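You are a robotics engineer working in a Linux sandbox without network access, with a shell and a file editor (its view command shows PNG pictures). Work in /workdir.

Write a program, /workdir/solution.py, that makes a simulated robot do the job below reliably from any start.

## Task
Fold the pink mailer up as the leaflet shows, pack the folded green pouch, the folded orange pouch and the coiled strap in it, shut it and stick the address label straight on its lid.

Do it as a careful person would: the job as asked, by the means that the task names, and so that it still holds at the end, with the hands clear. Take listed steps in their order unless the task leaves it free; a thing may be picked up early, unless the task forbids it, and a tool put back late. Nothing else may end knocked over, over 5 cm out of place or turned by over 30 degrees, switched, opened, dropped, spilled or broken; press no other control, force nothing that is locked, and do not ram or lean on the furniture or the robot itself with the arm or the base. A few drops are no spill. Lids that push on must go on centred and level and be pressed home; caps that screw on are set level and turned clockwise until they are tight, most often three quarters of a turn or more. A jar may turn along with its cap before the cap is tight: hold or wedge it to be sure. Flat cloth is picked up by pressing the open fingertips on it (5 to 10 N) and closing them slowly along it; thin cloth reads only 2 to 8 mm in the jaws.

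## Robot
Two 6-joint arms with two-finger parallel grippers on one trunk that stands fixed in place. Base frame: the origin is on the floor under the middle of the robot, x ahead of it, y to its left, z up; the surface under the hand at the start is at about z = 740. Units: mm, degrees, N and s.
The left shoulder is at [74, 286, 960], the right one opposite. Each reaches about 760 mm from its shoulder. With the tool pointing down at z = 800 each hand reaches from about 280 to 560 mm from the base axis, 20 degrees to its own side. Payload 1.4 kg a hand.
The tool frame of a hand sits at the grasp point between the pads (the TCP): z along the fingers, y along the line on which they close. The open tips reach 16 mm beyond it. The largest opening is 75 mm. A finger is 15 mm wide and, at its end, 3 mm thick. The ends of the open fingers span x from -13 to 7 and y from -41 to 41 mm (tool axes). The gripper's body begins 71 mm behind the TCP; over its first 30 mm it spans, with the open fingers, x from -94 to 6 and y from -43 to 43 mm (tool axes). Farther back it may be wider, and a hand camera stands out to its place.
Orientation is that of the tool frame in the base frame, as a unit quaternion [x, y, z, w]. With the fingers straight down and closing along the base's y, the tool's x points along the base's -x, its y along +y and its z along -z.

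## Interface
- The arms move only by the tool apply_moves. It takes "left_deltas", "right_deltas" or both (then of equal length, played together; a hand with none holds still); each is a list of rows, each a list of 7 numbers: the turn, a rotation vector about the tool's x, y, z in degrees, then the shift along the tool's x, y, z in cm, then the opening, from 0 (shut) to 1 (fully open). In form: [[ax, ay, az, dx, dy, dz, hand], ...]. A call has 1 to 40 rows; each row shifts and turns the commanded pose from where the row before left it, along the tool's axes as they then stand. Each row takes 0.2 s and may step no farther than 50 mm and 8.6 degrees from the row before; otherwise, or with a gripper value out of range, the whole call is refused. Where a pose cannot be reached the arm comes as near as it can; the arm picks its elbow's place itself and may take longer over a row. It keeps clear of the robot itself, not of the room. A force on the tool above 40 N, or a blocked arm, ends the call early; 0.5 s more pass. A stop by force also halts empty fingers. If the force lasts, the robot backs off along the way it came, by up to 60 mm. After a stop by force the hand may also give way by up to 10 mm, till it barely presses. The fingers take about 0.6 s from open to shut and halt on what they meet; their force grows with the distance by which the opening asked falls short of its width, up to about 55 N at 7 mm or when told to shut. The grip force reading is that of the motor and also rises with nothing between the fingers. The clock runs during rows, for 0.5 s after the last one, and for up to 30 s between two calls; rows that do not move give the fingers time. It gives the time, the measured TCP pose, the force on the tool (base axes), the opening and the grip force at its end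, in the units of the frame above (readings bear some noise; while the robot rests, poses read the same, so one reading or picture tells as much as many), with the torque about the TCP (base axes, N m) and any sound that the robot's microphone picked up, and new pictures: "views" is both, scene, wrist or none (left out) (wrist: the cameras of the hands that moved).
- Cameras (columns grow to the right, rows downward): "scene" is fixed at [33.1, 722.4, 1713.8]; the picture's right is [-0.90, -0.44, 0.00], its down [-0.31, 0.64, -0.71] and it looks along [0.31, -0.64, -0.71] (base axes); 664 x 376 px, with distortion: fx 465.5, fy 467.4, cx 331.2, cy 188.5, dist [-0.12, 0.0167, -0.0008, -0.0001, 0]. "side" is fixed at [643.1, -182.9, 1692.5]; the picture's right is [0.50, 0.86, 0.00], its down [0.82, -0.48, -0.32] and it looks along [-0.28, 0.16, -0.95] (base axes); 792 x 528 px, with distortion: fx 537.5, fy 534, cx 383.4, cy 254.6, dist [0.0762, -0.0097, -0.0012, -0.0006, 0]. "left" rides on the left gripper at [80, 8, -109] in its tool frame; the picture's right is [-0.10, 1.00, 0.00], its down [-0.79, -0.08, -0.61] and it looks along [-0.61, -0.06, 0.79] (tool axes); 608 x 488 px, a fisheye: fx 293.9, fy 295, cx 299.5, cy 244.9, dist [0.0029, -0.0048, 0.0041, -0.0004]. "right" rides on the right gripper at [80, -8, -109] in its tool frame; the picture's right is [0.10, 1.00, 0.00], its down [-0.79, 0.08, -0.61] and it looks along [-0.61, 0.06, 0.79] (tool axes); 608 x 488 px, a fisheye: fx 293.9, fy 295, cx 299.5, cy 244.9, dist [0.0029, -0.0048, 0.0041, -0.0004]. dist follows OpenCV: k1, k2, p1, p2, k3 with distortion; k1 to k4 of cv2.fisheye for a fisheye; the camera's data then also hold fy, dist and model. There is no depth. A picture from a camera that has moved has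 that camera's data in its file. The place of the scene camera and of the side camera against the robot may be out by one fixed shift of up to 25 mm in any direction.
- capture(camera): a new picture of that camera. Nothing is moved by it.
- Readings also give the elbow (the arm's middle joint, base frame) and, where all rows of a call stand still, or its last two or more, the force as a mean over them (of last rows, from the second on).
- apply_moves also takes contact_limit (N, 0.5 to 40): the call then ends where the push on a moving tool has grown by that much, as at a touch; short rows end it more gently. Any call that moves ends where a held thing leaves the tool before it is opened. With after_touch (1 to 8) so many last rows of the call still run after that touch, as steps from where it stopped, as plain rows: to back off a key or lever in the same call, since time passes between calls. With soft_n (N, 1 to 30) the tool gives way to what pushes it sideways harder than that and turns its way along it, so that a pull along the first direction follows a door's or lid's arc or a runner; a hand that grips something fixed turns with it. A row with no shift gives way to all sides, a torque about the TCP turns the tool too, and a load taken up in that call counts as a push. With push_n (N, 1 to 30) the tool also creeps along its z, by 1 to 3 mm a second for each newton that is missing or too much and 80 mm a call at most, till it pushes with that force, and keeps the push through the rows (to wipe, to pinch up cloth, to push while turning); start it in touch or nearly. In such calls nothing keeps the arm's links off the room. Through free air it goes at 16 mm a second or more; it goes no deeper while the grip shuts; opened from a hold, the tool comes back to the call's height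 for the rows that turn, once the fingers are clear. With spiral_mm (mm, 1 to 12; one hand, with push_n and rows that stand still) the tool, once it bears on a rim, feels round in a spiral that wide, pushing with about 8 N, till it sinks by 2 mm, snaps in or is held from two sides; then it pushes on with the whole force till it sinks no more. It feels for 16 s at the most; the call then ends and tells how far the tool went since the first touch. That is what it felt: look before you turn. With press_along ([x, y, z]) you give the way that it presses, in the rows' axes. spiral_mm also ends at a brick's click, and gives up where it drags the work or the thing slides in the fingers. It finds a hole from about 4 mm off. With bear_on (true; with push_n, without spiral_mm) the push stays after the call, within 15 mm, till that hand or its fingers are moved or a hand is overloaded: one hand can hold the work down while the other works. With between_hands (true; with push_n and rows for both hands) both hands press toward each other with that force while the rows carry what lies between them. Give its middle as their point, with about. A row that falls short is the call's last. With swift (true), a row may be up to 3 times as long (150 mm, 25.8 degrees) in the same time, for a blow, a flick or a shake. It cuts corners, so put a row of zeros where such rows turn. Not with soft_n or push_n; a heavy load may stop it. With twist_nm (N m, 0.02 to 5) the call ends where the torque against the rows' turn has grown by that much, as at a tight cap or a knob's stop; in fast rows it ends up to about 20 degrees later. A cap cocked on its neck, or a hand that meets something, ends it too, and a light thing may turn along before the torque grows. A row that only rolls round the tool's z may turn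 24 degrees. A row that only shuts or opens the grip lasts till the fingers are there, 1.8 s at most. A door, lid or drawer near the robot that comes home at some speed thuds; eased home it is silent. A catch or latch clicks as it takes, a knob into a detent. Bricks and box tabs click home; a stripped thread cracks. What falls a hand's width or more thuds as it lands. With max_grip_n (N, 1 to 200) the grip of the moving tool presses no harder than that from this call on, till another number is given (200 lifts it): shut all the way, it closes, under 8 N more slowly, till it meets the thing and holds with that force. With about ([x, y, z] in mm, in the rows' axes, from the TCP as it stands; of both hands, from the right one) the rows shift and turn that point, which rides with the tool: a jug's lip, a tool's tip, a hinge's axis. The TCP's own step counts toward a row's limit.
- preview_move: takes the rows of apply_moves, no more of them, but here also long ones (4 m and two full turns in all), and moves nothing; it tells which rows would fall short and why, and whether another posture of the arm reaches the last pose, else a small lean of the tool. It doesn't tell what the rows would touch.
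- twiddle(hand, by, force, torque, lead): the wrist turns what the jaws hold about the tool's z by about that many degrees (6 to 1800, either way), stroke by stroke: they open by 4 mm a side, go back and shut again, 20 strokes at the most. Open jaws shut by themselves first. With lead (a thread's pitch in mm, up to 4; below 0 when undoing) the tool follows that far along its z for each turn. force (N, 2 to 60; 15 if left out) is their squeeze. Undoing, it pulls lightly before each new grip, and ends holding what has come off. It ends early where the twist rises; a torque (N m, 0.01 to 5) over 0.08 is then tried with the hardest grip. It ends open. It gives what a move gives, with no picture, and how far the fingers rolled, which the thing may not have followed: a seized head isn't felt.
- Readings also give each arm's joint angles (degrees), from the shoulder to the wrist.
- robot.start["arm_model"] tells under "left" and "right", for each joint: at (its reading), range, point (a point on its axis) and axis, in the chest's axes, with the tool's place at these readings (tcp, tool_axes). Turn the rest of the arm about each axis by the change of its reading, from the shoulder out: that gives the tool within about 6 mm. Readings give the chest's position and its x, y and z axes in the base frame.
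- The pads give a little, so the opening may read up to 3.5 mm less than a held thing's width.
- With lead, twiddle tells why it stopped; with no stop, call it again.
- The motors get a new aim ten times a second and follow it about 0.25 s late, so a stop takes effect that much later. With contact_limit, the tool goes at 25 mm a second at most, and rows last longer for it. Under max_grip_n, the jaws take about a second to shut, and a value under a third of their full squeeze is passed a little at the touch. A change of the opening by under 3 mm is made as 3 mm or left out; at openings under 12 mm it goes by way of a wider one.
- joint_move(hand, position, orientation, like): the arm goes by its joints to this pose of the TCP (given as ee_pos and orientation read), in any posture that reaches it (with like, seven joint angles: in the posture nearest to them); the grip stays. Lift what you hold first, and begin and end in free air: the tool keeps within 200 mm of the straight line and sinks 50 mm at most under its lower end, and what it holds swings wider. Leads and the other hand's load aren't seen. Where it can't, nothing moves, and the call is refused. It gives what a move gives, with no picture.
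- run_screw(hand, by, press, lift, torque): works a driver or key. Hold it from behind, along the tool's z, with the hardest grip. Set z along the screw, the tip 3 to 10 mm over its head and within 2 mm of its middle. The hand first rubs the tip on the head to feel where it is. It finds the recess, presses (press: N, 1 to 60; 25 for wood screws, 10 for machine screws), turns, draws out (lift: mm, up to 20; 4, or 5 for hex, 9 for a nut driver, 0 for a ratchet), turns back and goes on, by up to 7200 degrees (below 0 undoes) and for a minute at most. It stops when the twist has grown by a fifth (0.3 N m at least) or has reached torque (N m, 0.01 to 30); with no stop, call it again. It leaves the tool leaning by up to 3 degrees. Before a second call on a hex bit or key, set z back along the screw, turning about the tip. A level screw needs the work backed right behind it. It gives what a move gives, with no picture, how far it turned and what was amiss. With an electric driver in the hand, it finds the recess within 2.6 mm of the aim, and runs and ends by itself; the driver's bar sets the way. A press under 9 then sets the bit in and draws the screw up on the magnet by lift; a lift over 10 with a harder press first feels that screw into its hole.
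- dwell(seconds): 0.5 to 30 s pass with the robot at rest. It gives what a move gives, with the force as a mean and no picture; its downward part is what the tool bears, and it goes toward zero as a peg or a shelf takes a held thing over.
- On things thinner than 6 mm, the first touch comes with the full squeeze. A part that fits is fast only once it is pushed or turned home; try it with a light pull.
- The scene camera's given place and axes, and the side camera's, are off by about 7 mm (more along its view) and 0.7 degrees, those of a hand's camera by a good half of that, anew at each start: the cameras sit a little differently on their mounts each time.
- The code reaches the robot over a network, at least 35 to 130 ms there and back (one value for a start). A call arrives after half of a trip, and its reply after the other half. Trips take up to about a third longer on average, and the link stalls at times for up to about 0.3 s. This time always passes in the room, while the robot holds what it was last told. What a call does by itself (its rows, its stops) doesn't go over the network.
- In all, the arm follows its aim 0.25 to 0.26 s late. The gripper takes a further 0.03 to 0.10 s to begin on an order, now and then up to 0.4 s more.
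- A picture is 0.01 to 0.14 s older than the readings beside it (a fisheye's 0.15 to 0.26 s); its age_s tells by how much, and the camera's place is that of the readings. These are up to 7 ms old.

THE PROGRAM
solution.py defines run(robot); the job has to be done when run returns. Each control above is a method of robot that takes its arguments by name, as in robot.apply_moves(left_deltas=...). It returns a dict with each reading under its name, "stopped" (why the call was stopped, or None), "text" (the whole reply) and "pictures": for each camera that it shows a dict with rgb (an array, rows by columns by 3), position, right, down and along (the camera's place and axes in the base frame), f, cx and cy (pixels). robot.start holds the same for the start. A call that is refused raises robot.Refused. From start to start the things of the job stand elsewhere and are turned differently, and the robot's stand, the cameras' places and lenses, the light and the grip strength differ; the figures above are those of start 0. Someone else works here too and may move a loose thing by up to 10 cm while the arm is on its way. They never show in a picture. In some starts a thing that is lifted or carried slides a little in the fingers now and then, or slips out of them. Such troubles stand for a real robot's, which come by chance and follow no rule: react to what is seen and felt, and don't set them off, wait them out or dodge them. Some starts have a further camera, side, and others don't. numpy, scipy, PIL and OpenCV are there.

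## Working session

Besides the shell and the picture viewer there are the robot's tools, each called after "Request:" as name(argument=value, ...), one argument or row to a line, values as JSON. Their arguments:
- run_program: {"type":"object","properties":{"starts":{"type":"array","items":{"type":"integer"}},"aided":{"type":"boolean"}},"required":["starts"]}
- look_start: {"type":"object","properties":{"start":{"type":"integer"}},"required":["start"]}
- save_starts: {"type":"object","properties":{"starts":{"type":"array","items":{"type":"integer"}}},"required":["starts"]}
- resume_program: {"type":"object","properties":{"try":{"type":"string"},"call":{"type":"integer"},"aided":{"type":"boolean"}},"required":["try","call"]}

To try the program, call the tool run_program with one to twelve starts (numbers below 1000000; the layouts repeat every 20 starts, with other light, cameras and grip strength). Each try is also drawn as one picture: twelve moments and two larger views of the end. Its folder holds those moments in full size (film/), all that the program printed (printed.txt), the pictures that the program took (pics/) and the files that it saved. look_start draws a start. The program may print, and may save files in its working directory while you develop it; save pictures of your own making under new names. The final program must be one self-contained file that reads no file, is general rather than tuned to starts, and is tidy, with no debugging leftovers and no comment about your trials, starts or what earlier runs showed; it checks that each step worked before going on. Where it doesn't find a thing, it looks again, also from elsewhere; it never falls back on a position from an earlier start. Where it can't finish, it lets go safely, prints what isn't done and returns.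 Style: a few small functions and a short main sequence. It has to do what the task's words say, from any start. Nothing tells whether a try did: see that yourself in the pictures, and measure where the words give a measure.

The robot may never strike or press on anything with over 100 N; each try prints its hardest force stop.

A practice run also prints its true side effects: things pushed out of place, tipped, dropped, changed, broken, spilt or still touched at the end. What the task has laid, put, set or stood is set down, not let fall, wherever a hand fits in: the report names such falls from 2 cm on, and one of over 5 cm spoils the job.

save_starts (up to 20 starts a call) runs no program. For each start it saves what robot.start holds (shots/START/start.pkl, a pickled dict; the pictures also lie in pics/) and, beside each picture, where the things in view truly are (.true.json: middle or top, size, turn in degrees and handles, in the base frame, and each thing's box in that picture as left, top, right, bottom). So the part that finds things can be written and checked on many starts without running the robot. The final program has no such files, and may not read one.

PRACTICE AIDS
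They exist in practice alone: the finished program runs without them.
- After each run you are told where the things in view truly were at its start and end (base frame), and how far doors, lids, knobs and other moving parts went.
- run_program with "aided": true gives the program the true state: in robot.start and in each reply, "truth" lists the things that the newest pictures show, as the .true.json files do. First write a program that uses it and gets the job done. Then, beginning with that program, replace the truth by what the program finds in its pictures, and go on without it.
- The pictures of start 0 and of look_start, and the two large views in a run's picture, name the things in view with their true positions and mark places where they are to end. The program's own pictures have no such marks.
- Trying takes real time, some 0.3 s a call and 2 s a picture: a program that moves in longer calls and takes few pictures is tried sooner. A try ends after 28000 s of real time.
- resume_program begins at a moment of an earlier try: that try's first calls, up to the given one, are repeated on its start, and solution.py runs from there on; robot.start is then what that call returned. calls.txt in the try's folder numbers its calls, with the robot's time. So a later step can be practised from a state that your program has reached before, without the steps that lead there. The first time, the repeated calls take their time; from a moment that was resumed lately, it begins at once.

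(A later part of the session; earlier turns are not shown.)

```bash
cd /workdir && ls && wc src/*.py && diff -r src src_099 | head -80
```

```text
dev
pics
runs
shots
solution.py
src
src_091
src_095
src_099
start0
tmp
   335   1894  13964 src/a_base.py
   278   1843  13756 src/b_vision.py
   368   2260  18953 src/c_job.py
   305   2077  15707 src/d_place.py
   255   1149  10129 src/devtail.py
   468   3046  22399 src/e_fold.py
    18     73    648 src/exp.py
   381   2266  17284 src/f_close.py
  2135  13386 102063 src/main.py
  4543  27994 214903 total
diff -r src/d_place.py src_099/d_place.py
110c110
<             force = squeeze * inward - press * Z + (0.8 * press + 1) * drift / (np.linalg.norm(drift) + 2)
---
>             force = squeeze * inward - press * Z + (0.5 * press + 1) * drift / (np.linalg.norm(drift) + 2)
117,118c117,118
<     job.move(both((path[0], 14, 0), (path[0], 14, 0, 9), (path[0], 0, 0, 6, 4.5),
<                   *[(box, 0, 0, 6, 0.5, before) for before, box in zip(path, path[1:])]), 50, 15)
---
>     job.move(both((path[0], 14, 0), (path[0], 14, 0, 9), (path[0], 0, 0, 7, 4.5),
>                   *[(box, 0, 0, 7, 3, before) for before, box in zip(path, path[1:])]), 50, 15)
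121c121
<     job.move(both((job.box, 0, 0, 6, 1), (job.box, 4, 0, 2), (job.box, 12, 6), (job.box, 14, 90)), 80)
---
>     job.move(both((job.box, 0, 0, 7, 3), (job.box, 4, 0, 2), (job.box, 12, 6), (job.box, 14, 90)), 80)
266c266
<     slack = iter((1, 1, 1, 1.3, 1.6, 2, 2.6))
---
>     slack = iter((1, 1, 1, 1, 1.3, 1.6, 2))
diff -r src/main.py src_099/main.py
1091c1091
<             force = squeeze * inward - press * Z + (0.8 * press + 1) * drift / (np.linalg.norm(drift) + 2)
---
>             force = squeeze * inward - press * Z + (0.5 * press + 1) * drift / (np.linalg.norm(drift) + 2)
1098,1099c1098,1099
<     job.move(both((path[0], 14, 0), (path[0], 14, 0, 9), (path[0], 0, 0, 6, 4.5),
<                   *[(box, 0, 0, 6, 0.5, before) for before, box in zip(path, path[1:])]), 50, 15)
---
>     job.move(both((path[0], 14, 0), (path[0], 14, 0, 9), (path[0], 0, 0, 7, 4.5),
>                   *[(box, 0, 0, 7, 3, before) for before, box in zip(path, path[1:])]), 50, 15)
1102c1102
<     job.move(both((job.box, 0, 0, 6, 1), (job.box, 4, 0, 2), (job.box, 12, 6), (job.box, 14, 90)), 80)
---
>     job.move(both((job.box, 0, 0, 7, 3), (job.box, 4, 0, 2), (job.box, 12, 6), (job.box, 14, 90)), 80)
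1247c1247
<     slack = iter((1, 1, 1, 1.3, 1.6, 2, 2.6))
---
>     slack = iter((1, 1, 1, 1, 1.3, 1.6, 2))
```

```bash
cd /workdir && cat src/d_place.py
```

```text
# ---------------------------------------------------------------- making room

Item = namedtuple("Item", "half_size u floor")
ITEMS = {"green pouch": Item((48, 23), -23, CARD), "orange pouch": Item((48, 23), -23, CARD + 18),
         "strap": Item((20, 20), 50, CARD)}
# Room that the card and the low hands take up in the mailer's frame, as (u0, u1, v0, v1).
FLAT_ROOM = [(-270, 270, -70, 105), (-155, 155, 105, 225), (-92, 250, 225, 298)]
FOLDING_ROOM = [(-328, 328, -185, 0), (-305, 305, 0, 50), (-295, 295, 50, 215)]
ITEM_ROOM = [(-262, 262, -140, 305)]
FEEDER = (-60, 60, -16, 102)
BLANK = np.vstack([points[::2] for points in RIMS.values()])


def outside(room, frame, points):
    """How far each point lies outside the room's rectangles; below 0 inside."""
    u, v, _ = place(inv(frame), points).T
    return np.min([np.max([u0 - u, u - u1, v0 - v, v - v1], 0) for u0, u1, v0, v1 in room], 0)


class Table:
    """A map of the table top: its near edge, what stands on it, and the spots that are free."""
    STEP, RADIUS, CENTRE = 6, 720, flat(420, -60, 0)

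    def __init__(self, views, box, things):
        ticks = np.arange(-self.RADIUS, self.RADIUS + 0.1, self.STEP)
        cells = place(self.CENTRE, np.dstack([*np.meshgrid(ticks, ticks), np.zeros((len(ticks),) * 2)]))
        maps = np.array([view.plan(view.evidence(wood), self.CENTRE, self.RADIUS, self.STEP) for view in views])
        bare = np.uint8(maps.max(0) > 0.5)
        covered = [place(box, points) for points in RIMS.values()]
        covered += [place(things[name], rim(rectangle(-a, a, -b, b), 50)) for name, ((a, b), *_) in ITEMS.items()]
        for points in covered:
            corners = [np.int32((points - cells[0, 0])[:, :2] / self.STEP + 0.5)]
            cv2.polylines(cv2.fillPoly(bare, corners, 1), corners, True, 1, 5)
        xs, front = cells[0, :, 0], place(box, BLANK)[:, 0].min()
        rise = np.convolve(maps[:, np.abs(cells[:, 0, 1] + 50) < 300].mean((0, 1)), [1, 1, 0, -1, -1], "same")
        self.edge = xs[np.argmax(rise * (np.abs(xs - front + 15) < 80))]
        solid = np.uint8((maps.min(0) < -0.5) & (bare == 0) & (xs > box[0, 3] + 100))
        solid = cv2.morphologyEx(solid, cv2.MORPH_OPEN, np.ones((5, 5)))
        self.feeder = place(things["label"], rim(rectangle(*FEEDER), 10))
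        self.obstacles = np.vstack([cells[solid > cv2.erode(solid, np.ones((5, 5)))], self.feeder])
        free = cv2.erode(cv2.morphologyEx(bare, cv2.MORPH_CLOSE, np.ones((5, 5))), np.ones((19, 19)))
        self.spots = cells[(free > 0) & (xs > self.edge + 60)][::7]

    def intrusion(self, room, frame):
        return max(0, -outside(room, frame, self.obstacles).min())


def choose_stations(job):
    """Where to raise the back wall, while the blank is long, and where to do the rest."""
    def best(room, margin, xs, wanted, y):
        return min((25 * job.table.intrusion(room, flat(x, y, -90)) + 30 * max(0, job.table.edge + margin - x) + abs(x - wanted), x, y)
                   for x in xs)

    pairs = [(best(FLAT_ROOM, 68, range(255, 406, 10), 335, y), best(FOLDING_ROOM, 95, range(385, 426, 10), 400, y))
             for y in range(-180, 61, 10)]
    job.stations = [flat(x, y, -90) for _, x, y in min(pairs, key=lambda p: p[0][0] + p[1][0] + np.interp(p[0][2], (-180, -120, 0, 60), (430, 72, 0, 36)))]


def slide_path(job):
    """Poses that take the flat blank to its station, with a detour where the straight way is blocked."""
    start, end = job.box, job.stations[0]
    routes = [[start, end]] + [[start, pose(start[:3, :3], via), pose(end[:3, :3], via), end]
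                               for via in block(np.arange(260, 441, 45), np.arange(-200, 101, 50), [TABLE])]
    room = [(-225, 225, -60, 60), (-146, 146, -118, 205), (-85, 85, 205, 283)]

    def poses(route):
        return [blend(a, b, t) for a, b in zip(route, route[1:])
                for t in np.linspace(0, 1, int(np.divide(apart(a, b), (25, 7)).max()) + 2)[1:]]

    def cost(path):
        return len(path) + sum(max(job.table.intrusion(room, T) - 3, 0) + max(job.table.edge + 70 - T[0, 3], 0) for T in path)

    return [start] + min(map(poses, routes), key=cost)


def hold_way(job, s, spot, box, out, z, force=(0, 0, 0)):
    """Shut fingertips at a notch of the blank's rim, leaning as far as the arm needs to get there."""
    point = place(box, (*spot, z)) + out
    radial = (point - job.arms[s].points[0]) * (1, 1, 0)
    along = lean(12) @ flat(0, 0, -90)[:3, :3].T * (1, s, 1) + unit(radial) * np.interp(np.linalg.norm(radial), (420, 580, 660), (0, 0.5, 0.9))
    R = aim(along, np.array([-0.2, -s, 0]))
    T = pose(R, point - R @ TIP)
    return Way(T, 0, wrench(T, np.array(force, float)))


def slide_blank(job):
    """Set a fingertip in each of two opposite notches and slide the blank along its path as far as they can."""
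    path = slide_path(job)

    def stretch(spots):
        for k, box in enumerate(path):
            tips = {s: place(box, (*spot, 0)) for s, spot in spots.items()}
            near_feeder = min(np.linalg.norm(job.table.feeder - tip, axis=1).min() for tip in tips.values()) < 40
            if near_feeder or tips[LEFT][1] - tips[RIGHT][1] < 125 or not all(
                    job.arms[s].reaches(hold_way(job, s, spots[s], box, 0, 0)) for s in spots):
                return k
        return len(path)

    notches = (((104, 120), (-104, 120)), ((0, -111), (86, 226)), ((0, -111), (-86, 226)))
    spots = max(({RIGHT: a, LEFT: b} for pair in notches for a, b in (pair, pair[::-1])), key=stretch)
    path = path[:stretch(spots)]
    if len(path) < 2:
        raise Trouble("no hold on the blank is within reach")

    def both(*steps):
        def way(s, box, out, z, press=0, squeeze=0, before=None):
            inward = box[:3, :3] @ unit([*np.subtract(spots[-s], spots[s]), 0])
            drift = np.zeros(3) if before is None else place(box, (*spots[s], 0)) - place(before, (*spots[s], 0))
            force = squeeze * inward - press * Z + (0.8 * press + 1) * drift / (np.linalg.norm(drift) + 2)
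            return hold_way(job, s, spots[s], box, -out * inward, z, force)
        return {s: [way(s, *step) for step in steps] for s in spots}

    for s, (way,) in both((path[0], 14, 90)).items():
        job.travel(s, way)
    job.move(both((path[0], 14, 15)))
    job.move(both((path[0], 14, 0), (path[0], 14, 0, 9), (path[0], 0, 0, 6, 4.5),
                  *[(box, 0, 0, 6, 0.5, before) for before, box in zip(path, path[1:])]), 50, 15)
    job.box = path[-1]
    job.catch_up(spots, X + Y, 7)
    job.move(both((job.box, 0, 0, 6, 1), (job.box, 4, 0, 2), (job.box, 12, 6), (job.box, 14, 90)), 80)
    job.rest(LEFT)
    job.look(RIGHT)


def at_station(job, slack):
    distance, angle = apart(job.box, job.stations[0])
    dx, dy = job.box[:2, 3] - job.stations[0][:2, 3]
    return max(distance / 18, angle / 5, -dx / 10, dy / 11) < slack


# ---------------------------------------------------------------- the things to pack

Grip = namedtuple("Grip", "lean offset tilt opening")


def item_way(job, frame, grip, z, gap):
    """The hand over an item whose u points toward the camera; z counts from where it grips."""
    R = rot(X, grip.tilt)
    height = 4 + 7 * abs(polar(grip.lean)[1]) + gap / 2 * abs(polar(grip.tilt)[1])
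    return job.way(RIGHT, (grip.offset + 4 - grip.lean / 4.5, 0, height + z), R @ lean(grip.lean), R @ OUT, gap, frame=frame)


def choose_grip(job, name, packable):
    """The easiest grip within reach, as a frame on the item and how the hand sits in it; None if there is none."""
    round_item = name == "strap"
    options = block(range(0, 360, 20 if round_item else 180), (0,) if round_item else (0, 12, -12, 24, -24),
                    (14, 22, 6) if packable else (14, 22, 4, 32, 40, 47, -6, -16, -26), (0,) if round_item else (10, 22) if packable else (10, 22, 30),
                    (0,) if packable else (0, 6, -6), (75, 62))
    others = [([(-a, a, -b, b)], job.things[other]) for other, ((a, b), *_) in ITEMS.items() if other != name]
    toward = job.arms[RIGHT].points[0] - job.things[name][:3, 3]

    def cost(option):
        heading, skew, leaning, offset, tilt, opening = option
        facing = unit(toward[:2]) @ polar(yaw_of(job.things[name]) + heading + 30)
        return abs(skew) / 12 + abs(leaning - 14) / 12 + offset / 15 + abs(tilt) / 5 + (75 - opening) / 10 - facing / 2

    for tight, (heading, skew, *grip) in block((False,) if packable else (False, True), sorted(options, key=cost)):
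        frame, grip = job.things[name] @ flat(0, 0, heading + skew, 0), Grip(*grip)
        tips = place(frame, block(grip.offset + np.array([-18, 8]), np.array([-1, 1]) * (grip.opening / 2 + 3), [0]))
        if (all(outside(room, other, tips).min() > 3 for room, other in others)
                and all(job.arms[RIGHT].reaches(item_way(job, frame, grip, z, grip.opening), 5, tight) for z in (0, 70))):
            return frame, grip
    return None


def pick(job, name, packable):
    """Look at an item from close above, grip it, and return its frame and the grip."""
    for _ in range(4):
        choice = choose_grip(job, name, packable)
        if choice is None:
            raise Trouble(f"no grip on the {name} is within reach")
        frame, grip = choice
        job.travel(RIGHT, item_way(job, frame, grip, 75, grip.opening), max_grip_n=200)
        score, seen = find_exactly(name, [job.view(RIGHT)], job.things[name], 130)
        if score < 0.4:
            job.go(RIGHT, raised(job.arms[RIGHT].goal, 80))
            locate(job, name)
            continue
        before, job.things[name] = job.things[name], seen
        turn = 0 if name == "strap" else (yaw_of(inv(before) @ seen) + 90) % 180 - 90
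        frame = pose(rot(Z, turn) @ frame[:3, :3], seen[:3, 3])
        if apart(before, seen)[0] < 25 and abs(turn) < 12 and job.arms[RIGHT].reaches(item_way(job, frame, grip, 0, grip.opening), 2, True):
            job.go(RIGHT, *[item_way(job, frame, grip, z, grip.opening) for z in (40, 20)])
            job.go(RIGHT, item_way(job, frame, grip, 0, grip.opening), speed=60)
            width = 2 * ITEMS[name].half_size[1]
            job.go(RIGHT, *[item_way(job, frame, grip, 0, width)._replace(gap=0)] * 6, max_grip_n=20)
            if holds(job, name):
                return frame, grip
            job.go(RIGHT, *[item_way(job, frame, grip, z, grip.opening) for z in (0, 0, 0, 75)], max_grip_n=200)
    raise Trouble(f"could not grip the {name}")


def holds(job, name):
    return -14 < job.gap(RIGHT) - 2 * ITEMS[name].half_size[1] < 8


def carried(job, name, frame, grip, z):
    return item_way(job, frame, grip, z, 2 * ITEMS[name].half_size[1])._replace(gap=0)


def item_clearance(job, points):
    """How far points are from all that the mailer and the hands will sweep."""
    if "tray" in job.done:
        return outside([(-120, 190, -90, 120)], job.box, points)
    return np.min([outside(ITEM_ROOM, frame, points) for frame in (*slide_path(job)[::2], *job.stations)], 0)


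def well_placed(job, name):
    a, b = ITEMS[name].half_size
    corners = place(job.things[name], block((-a, a), (-b, b), [0]))
    return item_clearance(job, corners).min() > 0 and choose_grip(job, name, True) is not None


def swivel(job, name):
    """Push one end of a far pouch away, so that its other end swings round within reach."""
    thing = job.things[name]
    away = unit((thing[:3, 3] - job.arms[RIGHT].points[0]) * (1, 1, 0))
    signs, R = np.sign(away @ thing[:3, :2]), aim(1.3 * away - Z, np.cross(away, Z))

    def at(angle, z):
        point = place(thing, (*signs * ((-25, 0) + 63 * polar(angle) + 25 * polar(angle - 90)), z))
        return Way(pose(R, point - R @ TIP), 0, NO_LOAD)

    job.travel(RIGHT, at(-18, 70))
    job.go(RIGHT, *[at(angle, 8) for angle in (-18, 0, 16, 32, 50)], at(25, 10), at(10, 80), speed=60)
    job.things[name] = thing @ hinge(-25 * signs[0] * X, Z, 48 * signs.prod())


def set_aside(job, name):
    """Carry an item low over the table to a free spot from which it can be packed."""
    if name != "strap" and choose_grip(job, name, False) is None:
        swivel(job, name)
    frame, grip = pick(job, name, False)
    shoulder, spots = job.arms[RIGHT].points[0], job.table.spots
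    reach = np.linalg.norm((spots - shoulder)[:, :2], axis=1)
    room = np.min([np.linalg.norm(spots - job.things[other][:3, 3], axis=1) for other in ITEMS if other != name], 0)
    costs = 10 * np.maximum(58 - item_clearance(job, spots), 0) + np.linalg.norm(spots - frame[:3, 3], axis=1) / 4 + np.maximum(reach - 460, 0)
    usable = (room > 105) & (reach < 590) & (spots[:, 1] < job.box[1, 3])
    targets = (flat(*spot[:2], np.degrees(np.arctan2(*(shoulder - spot)[1::-1])) + turn)
               for spot in spots[usable][np.argsort(costs[usable])] for turn in (30, 60))
    target = next((T for T in targets if all(job.arms[RIGHT].reaches(item_way(job, T, g, z, 75), 10)
                                             for g in (grip, Grip(22, 10, 0, 75)) for z in (0, 70))), frame)
    job.go(RIGHT, carried(job, name, frame, grip, 42), speed=80)
    if holds(job, name):
        job.travel(RIGHT, carried(job, name, target, grip, 42))
        job.things[name] = target
    if holds(job, name):
        job.go(RIGHT, carried(job, name, target, grip, 1), speed=60)
    low = job.arms[RIGHT].goal._replace(gap=grip.opening)
    job.go(RIGHT, low, low, low, raised(low, 80), max_grip_n=200)
    score, seen = find_exactly(name, [job.view(RIGHT)], job.things[name], 130)
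    job.things[name] = seen
    if score < 0.4:
        job.go(RIGHT, raised(low, 160))
        locate(job, name)


def make_room(job):
    """Move the items out of the way and slide the blank to where both hands can work on it."""
    choose_stations(job)
    for name in sorted(ITEMS, key=lambda name: job.things[name][1, 3]):
        until(job, f"set the {name} aside", lambda: well_placed(job, name), set_aside, name)
    job.go(RIGHT, raised(job.arms[RIGHT].goal, max(0, 140 - job.tip(RIGHT)[2])))
    job.look(RIGHT)
    slack = iter((1, 1, 1, 1.3, 1.6, 2, 2.6))
    until(job, "slide the blank", lambda: at_station(job, next(slack)), slide_blank, tries=6)
    calibrate(job)
    job.views = []
    job.rest(RIGHT)


def pack_item(job, name):
    """Set an item down in the tray, with the jaws across it and the hand clear of the lid."""
    if choose_grip(job, name, True) is None:
        set_aside(job, name)
    frame, grip = pick(job, name, True)
    item, tilted = ITEMS[name], grip._replace(tilt=16)

    def over(z, u=item.u):
        v = np.interp(item.floor + z, (3, 23, 50, 85), (11, 8, -3, -8))
        return carried(job, name, job.box @ flat(u, v, 0, item.floor), tilted, z)

    top = 88 - item.floor
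    job.go(RIGHT, carried(job, name, frame, grip, 26), speed=80)
    if holds(job, name):
        job.travel(RIGHT, over(top, 185))
    if holds(job, name):
        job.go(RIGHT, over(top))
    if holds(job, name):
        job.go(RIGHT, over(50 - item.floor), over(20), speed=80)
        job.go(RIGHT, over(0), speed=40)
        job.go(RIGHT, *[over(z)._replace(gap=job.gap(RIGHT) + 9) for z in (0, 0, 0, 0, 20, 50 - item.floor)], speed=60)
    else:
        job.go(RIGHT, raised(job.arms[RIGHT].goal, max(0, 100 - job.tip(RIGHT)[2])))
    job.travel(RIGHT, over(top + 10, item.u + 10)._replace(gap=66), max_grip_n=200)
    score, seen = find_exactly(name, [job.view(RIGHT)], job.box @ flat(item.u, 0, 0, item.floor), 90)
    inside = score > 0.25 and outside([(-70, 70, -36, 36)], job.box, seen[None, :3, 3])[0] < 0
    job.look(RIGHT)
    if inside:
        job.things[name] = seen
        job.done.add(name)
    else:
        locate(job, name)
```

```bash
cd /workdir && cat src/a_base.py
```

```text
"""Fold the pink mailer, pack the pouches and the strap in it, shut it and label it.

Lengths are mm, angles degrees, forces N. The mailer's frame has its origin under the middle
of the base, u along the front wall to the right, v toward the lid and z up. Way points are
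written for the right hand (side 1) and mirrored for the left one (side -1).
"""
import contextlib
import itertools
import re
from collections import namedtuple

import cv2
import numpy as np

TABLE = 740.0
CARD = 2.7
RIGHT, LEFT = 1, -1
FRONT, BACK = -1, 1
X, Y, Z = np.eye(3)
OUT, NEAR = X, -Y
TIP = np.array([0.0, 0.0, 16.0])

Way = namedtuple("Way", "pose gap load")
NO_LOAD = np.zeros(6)


class Trouble(Exception):
    """A step did not go as it should."""


# ---------------------------------------------------------------- geometry

def unit(v):
    return np.asarray(v, float) / np.linalg.norm(v)


def polar(angle):
    return np.array([np.cos(np.radians(angle)), np.sin(np.radians(angle))])


def rot(axis, angle):
    return cv2.Rodrigues(axis * np.radians(angle))[0]


def rotvec(R):
    sine = np.array([R[2, 1] - R[1, 2], R[0, 2] - R[2, 0], R[1, 0] - R[0, 1]]) / 2
    if np.linalg.norm(sine) < 1e-3 and np.trace(R) > 0:
        return np.degrees(sine)
    return np.degrees(cv2.Rodrigues(np.ascontiguousarray(R))[0].ravel())


def pose(R=np.eye(3), p=(0, 0, 0)):
    T = np.eye(4)
    T[:3, :3], T[:3, 3] = R, p
    return T


def inv(T):
    return pose(T[:3, :3].T, -T[:3, :3].T @ T[:3, 3])


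def place(T, points):
    return np.asarray(points, float) @ T[:3, :3].T + T[:3, 3]


def hinge(point, axis, angle):
    R = rot(axis, angle)
    return pose(R, point - R @ point)


def nudge(x):
    """The pose made of a shift x[:3] and a rotation vector x[3:6]."""
    return pose(rot(x[3:6], 1), x[:3])


def blend(A, B, t):
    R = A[:3, :3] @ rot(rotvec(A[:3, :3].T @ B[:3, :3]), t)
    return pose(R, A[:3, 3] * (1 - t) + B[:3, 3] * t)


def apart(A, B):
    """Distance and angle between two poses."""
    return np.linalg.norm(A[:3, 3] - B[:3, 3]), np.linalg.norm(rotvec(A[:3, :3].T @ B[:3, :3]))


def flat(x, y, yaw, z=TABLE):
    return pose(rot(Z, yaw), (x, y, z))


def yaw_of(T):
    return np.degrees(np.arctan2(T[1, 0], T[0, 0]))


def aim(along, camera):
    """Tool axes with the fingers along one direction and the camera's side toward another."""
    z = unit(along)
    x = unit(camera - z * np.dot(camera, z))
    return np.column_stack([x, np.cross(z, x), z])


def lean(inward, forward=0):
    """Finger direction that leans toward -u and toward +v by these angles."""
    return unit([-np.tan(np.radians(inward)), np.tan(np.radians(forward)), -1])


def slant(angle, bearing):
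    """Finger direction that leans by an angle, toward -u at bearing 0 and toward +v at 90."""
    c, s = polar(angle)
    return np.array([-s * polar(bearing)[0], s * polar(bearing)[1], -c])


def rectangle(u0, u1, v0, v1):
    return [(u0, v0), (u1, v0), (u1, v1), (u0, v1)]


def rim(corners, step, z=0.0):
    """Points all round a polygon."""
    corners = np.array(corners, float)
    points = np.vstack([np.linspace(a, b, int(np.linalg.norm(b - a) / step) + 1, endpoint=False)
                        for a, b in zip(corners, np.roll(corners, -1, 0))])
    return np.column_stack([points, np.full(len(points), z)])


def regress(errors, x, prior, sigma, tolerance):
    """One Gauss-Newton step that discounts errors beyond the tolerance."""
    now = errors(x)
    J = np.column_stack([(errors(x + step) - now) / 0.01 for step in np.eye(len(x)) * 0.01])
    change = np.zeros(len(x))
    for widen in (4, 2, 1, 1, 1):
        weighted = J.T / (1 + ((now + J @ change) / (tolerance * widen)) ** 2) ** 2
        change = -np.linalg.solve(weighted @ J + np.diag(sigma ** -2.0), weighted @ now + (x - prior) / sigma ** 2)
    return x + change, now + J @ change


# ---------------------------------------------------------------- the mailer

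def mirrored(half):
    return half + [(-u, v) for u, v in half[::-1]]


def mailer_panels():
    """Each panel of the flat blank: its parent, a point on its crease, the crease's axis, its corners."""
    ear = [(92.4, 59.5), (140, 59.5), (144, 63.5), (144, 99.5), (120, 113), (92.4, 115)]
    wing = [(85, 121), (97.5, 123.5), (109, 131), (120, 142.5), (135.7, 165), (135.7, 202), (85, 220)]
    panels = {
        "base": (None, (0, 0), X, rectangle(-95.7, 95.7, -56.6, 56.6)),
        "front": ("base", (0, -56.6), -X, mirrored([(3, -107), (7, -109.5), (10, -116.6), (93.5, -116.6), (93.5, -56.6)])),
        "back": ("base", (0, 56.6), X, rectangle(-93.5, 93.5, 56.6, 117.3)),
        "lid": ("back", (0, 117.3), X, rectangle(-85, 85, 117.3, 227.1)),
        "tuck": ("lid", (0, 227.1), X, mirrored([(80, 227.1), (80, 260), (78, 269), (74, 275.5), (68, 279.5), (60, 281)])),
    }
    for s in (RIGHT, LEFT):
        for name, parent, crease, corners in (
                ("outer", "base", 95.7, rectangle(95.7, 156.8, -57.6, 57.6)),
                ("top", ("outer", s), 156.8, rectangle(156.8, 163.6, -53, 53)),
                ("inner", ("top", s), 163.6, [(163.6, -53), (222, -50.3), (222, 50.3), (163.6, 53)]),
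                ("front ear", "front", 92.4, [(u, -v) for u, v in ear]),
                ("back ear", "back", 92.4, ear),
                ("wing", "lid", 85, wing)):
            panels[name, s] = (parent, (s * crease, 0), -s * Y, [(s * u, v) for u, v in corners])
    return panels


PANELS = mailer_panels()
RIMS = {name: rim(panel[3], 8, CARD / 2) for name, panel in PANELS.items()}
CREASES = list(PANELS)[1:]
FLAT = dict.fromkeys(CREASES, 0.0)
SPANS = {"front": (0, 98), "back": (0, 98), "lid": (-25, 92), "tuck": (0, 125), **{(name, s): span for s in (RIGHT, LEFT) for name, span in (
    ("outer", (0, 92)), ("top", (0, 95)), ("inner", (0, 110)), ("front ear", (-50, 92)), ("back ear", (-50, 92)), ("wing", (0, 110)))}}
WALL = {FRONT: "front", BACK: "back"}
WALL_FOOT = np.array([56.6, CARD / 2])
LID_HINGE = np.array([56.6, 62.1])
LID_LENGTH = 109.8


def panel_frames(angles):
    frames = {"base": np.eye(4)}
    for name in CREASES:
        parent, (u, v), axis, _ = PANELS[name]
        frames[name] = frames[parent]
        if angles[name]:
            frames[name] = frames[parent] @ hinge(np.array([u, v, CARD / 2]), axis, angles[name])
    return frames


def panel_rims(angles):
    frames = panel_frames(angles)
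    return [place(frames[name], RIMS[name]) for name in PANELS]


# ---------------------------------------------------------------- the arms

JOINTS = [0, 1, 3, 4, 5, 6]
LEAST_ELBOW = 15.0
GIVE = 57.3 / np.array([72, 72, 68, 10.3, 10.5, 10])
LINK_MASS = np.array([1.3, 1.0, 0.4, 0.35, 0.7])
# An arm's errors: joint offsets, tool pose, base pose, sag of five joints under their own weight.
ERROR_MEAN = np.r_[np.zeros(18), 0.05, 0, 0.6, 0.5, 0]
ERROR_SIGMA = np.array([2.0] * 6 + [3] * 3 + [0.5] * 3 + [3] * 3 + [1] * 3 + [0.1, 0.1, 0.5, 0.5, 0.5])


def read_pose(reading, name):
    q = unit(reading[name + "_orientation"])
    K = np.cross(np.eye(3), q[:3])
    return pose(np.eye(3) + 2 * q[3] * K + 2 * K @ K, reading[name + "_ee_pos"])


def camera_pose(picture):
    u, _, v = np.linalg.svd(np.column_stack([picture["right"], picture["down"], picture["along"]]))
    return pose(u @ v, picture["position"])


def block(*choices):
    return list(itertools.product(*choices))


def hand_parts(gap):
    """Convex parts of a hand in its tool frame; the camera comes last."""
    parts = []
    for s in (1, -1):
        ends = [block((-7, 7), (s * gap / 2, s * (gap / 2 + 3)), (16,)),
                block((-33, 7), (s * gap / 2, s * (gap / 2 + 7)), (-9,)),
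                block((-94, 7), (s * gap / 2, s * (gap / 2 + 28)), (-50, -70))]
        parts += [ends[0] + ends[1], ends[1] + ends[2]]
    return parts + [block((-94, 7), (-50, 50), (-62, -105)), block((-80, -8), (-40, 40), (-105, -200)),
                    block((0, 105), (-25, 25), (-100, -135))]


class Arm:
    """One arm's kinematics, its errors as far as they are known, and what it was last told."""

    def __init__(self, start, side):
        self.side, self.name = side, "right" if side == RIGHT else "left"
        model = start["arm_model"][self.name]
        chest = pose(np.array(start["chest axes"]).T, start["chest position"])
        self.zero, self.limits = np.array(model["at"])[JOINTS], np.array(model["range"])[JOINTS]
        self.limits[2, 0] = LEAST_ELBOW
        self.points = place(chest, np.array(model["point"])[JOINTS])
        self.axes = np.array([unit(chest[:3, :3] @ model["axis"][j]) for j in JOINTS])
        self.tool = self.command = read_pose(start, self.name)
        self.mount = self.camera = inv(self.tool) @ camera_pose(start["pictures"][self.name])
        self.errors = ERROR_MEAN
        self.joints, self.astray = self.zero, False
        self.gap = min(75.0, start[self.name + "_finger_gap"])
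        self.goal = Way(self.true_pose(), self.gap, NO_LOAD)

    def forward(self, q):
        """The tool's pose, and a point on each joint's axis with its direction."""
        T, points, axes = np.eye(4), [], []
        for point, axis, angle in zip(self.points, self.axes, q - self.zero):
            points.append(place(T, point))
            axes.append(T[:3, :3] @ axis)
            T = T @ hinge(point, axis, angle)
        return T @ self.tool, np.array(points), np.array(axes)

    def inverse(self, T, q=None):
        """Joint angles for a pose, and how far they stay from their limits (below 0: out of reach)."""
        if q is None:
            wrist = place(T, (-44, 0, -166)) - self.points[0]
            q = np.array([self.side * np.degrees(np.arctan2(wrist[1], wrist[0])), 30, 90, 50, 90, 0])
            q[5] = self.side * rotvec(self.forward(q)[0][:3, :3].T @ T[:3, :3])[2]
        weight = np.array([1, 1, 1, 3, 3, 3.0])
        for _ in range(25):
            now, points, axes = self.forward(q)
            error = np.r_[T[:3, 3] - now[:3, 3], rotvec(T[:3, :3] @ now[:3, :3].T)] * weight
            if np.abs(error).max() < 0.05:
                break
            J = np.vstack([np.radians(np.cross(axes, now[:3, 3] - points)).T, axes.T]) * weight[:, None]
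            step = np.linalg.solve(J.T @ J + 0.05 * np.eye(6), J.T @ error)
            if q[2] < LEAST_ELBOW - 7 and step[2] < 0:
                J[:, 2] = 0
                step = np.linalg.solve(J.T @ J + 0.05 * np.eye(6), J.T @ error)
            q = q + step * min(1, 20 / np.abs(step).max())
            q[2] = max(q[2], LEAST_ELBOW - 8)
        margin = np.minimum(q - self.limits[:, 0], self.limits[:, 1] - q).min()
        return q, margin if np.abs(error).max() < 1 else -99

    def weight_torques(self, q):
        T, points, axes = self.forward(q)
        centres = np.vstack([(points[1:4] + points[2:5]) / 2, points[5], place(T, (-40, 0, -100))])
        levers = np.array([LINK_MASS[j:] @ (centres[j:] - points[j + 1]) for j in range(5)]) / 1000
        return np.r_[0, (axes[1:] * np.cross(levers, -9.81 * Z)).sum(1)]

    @staticmethod
    def base_error(errors):
        centre = pose(p=(350, 0, TABLE))
        return centre @ nudge(errors[12:18]) @ inv(centre)

    def true_pose(self, q=None, errors=None, torques=None):
        """Where the tool really is when the joints read q."""
        q = self.joints if q is None else q
        errors = self.errors if errors is None else errors
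        torques = self.weight_torques(q) if torques is None else torques
        bent = q + errors[:6] + np.r_[0, errors[18:]] * torques
        return self.base_error(errors) @ self.forward(bent)[0] @ nudge(errors[6:12])

    def joints_for(self, way, q):
        """The joint angles to ask for, so that the soft arm is at the way point and bears its load."""
        bent = self.inverse(inv(self.base_error(self.errors)) @ way.pose @ inv(nudge(self.errors[6:12])), q)[0]
        q = bent - self.errors[:6]
        q = q - np.r_[0, self.errors[18:]] * self.weight_torques(q)
        if way.load.any():
            _, points, axes = self.forward(bent)
            levers = np.cross(axes, way.pose[:3, 3] - points)
            give = GIVE * (levers @ way.load[:3] / 1000 + axes @ way.load[3:])
            shift, turn = np.linalg.norm(np.radians(give) @ levers), np.linalg.norm(give @ axes)
            q = q + give / max(1, np.abs(give).max() / 12.8, shift / 120, turn / 26)
        return q

    def nearest(self, q):
        """The pose of these joint angles; beyond their limits, the most like it with the fingertips in place."""
        want, (low, high) = self.forward(q)[0], (self.limits + (1.5, -1.5)).T
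        free, q = (low < q) & (q < high), np.clip(q, low, high)
        for _ in range(0 if free.all() else 5):
            now, points, axes = self.forward(q)
            error = np.r_[place(want, TIP) - place(now, TIP), 0.3 * rotvec(want[:3, :3] @ now[:3, :3].T)]
            J = np.vstack([np.radians(np.cross(axes, place(now, TIP) - points)).T, 0.3 * axes.T]) * free
            q = np.clip(q + np.linalg.solve(J.T @ J + 0.02 * np.eye(6), J.T @ error), low, high)
        return self.forward(q)[0]

    def reaches(self, way, margin=8, tight=False):
        """Whether the hand can take this way point; unless tight, well clear of the trunk and with the elbow bent."""
        x, _, z = place(way.pose, np.vstack(hand_parts(way.gap))).T
        q, room = self.inverse(way.pose)
        return (x > np.where(z < 855, 146 if tight else 168, 125)).all() and room > margin and (tight or q[2] > 33)

    def solids(self, gap):
        """Convex parts of the hand, the wrist and the forearm, where they are now."""
        T = self.true_pose()
        _, points, _ = self.forward(self.joints)
        cube = np.array(block((-1, 1), (-1, 1), (-1, 1)))
        links = [np.vstack([a + 42 * cube, b + 42 * cube])
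                 for a, b in ((points[2], points[3]), (points[3], place(T, (-44, 0, -175))))]
        return links + [place(T, part) for part in hand_parts(gap)]
```

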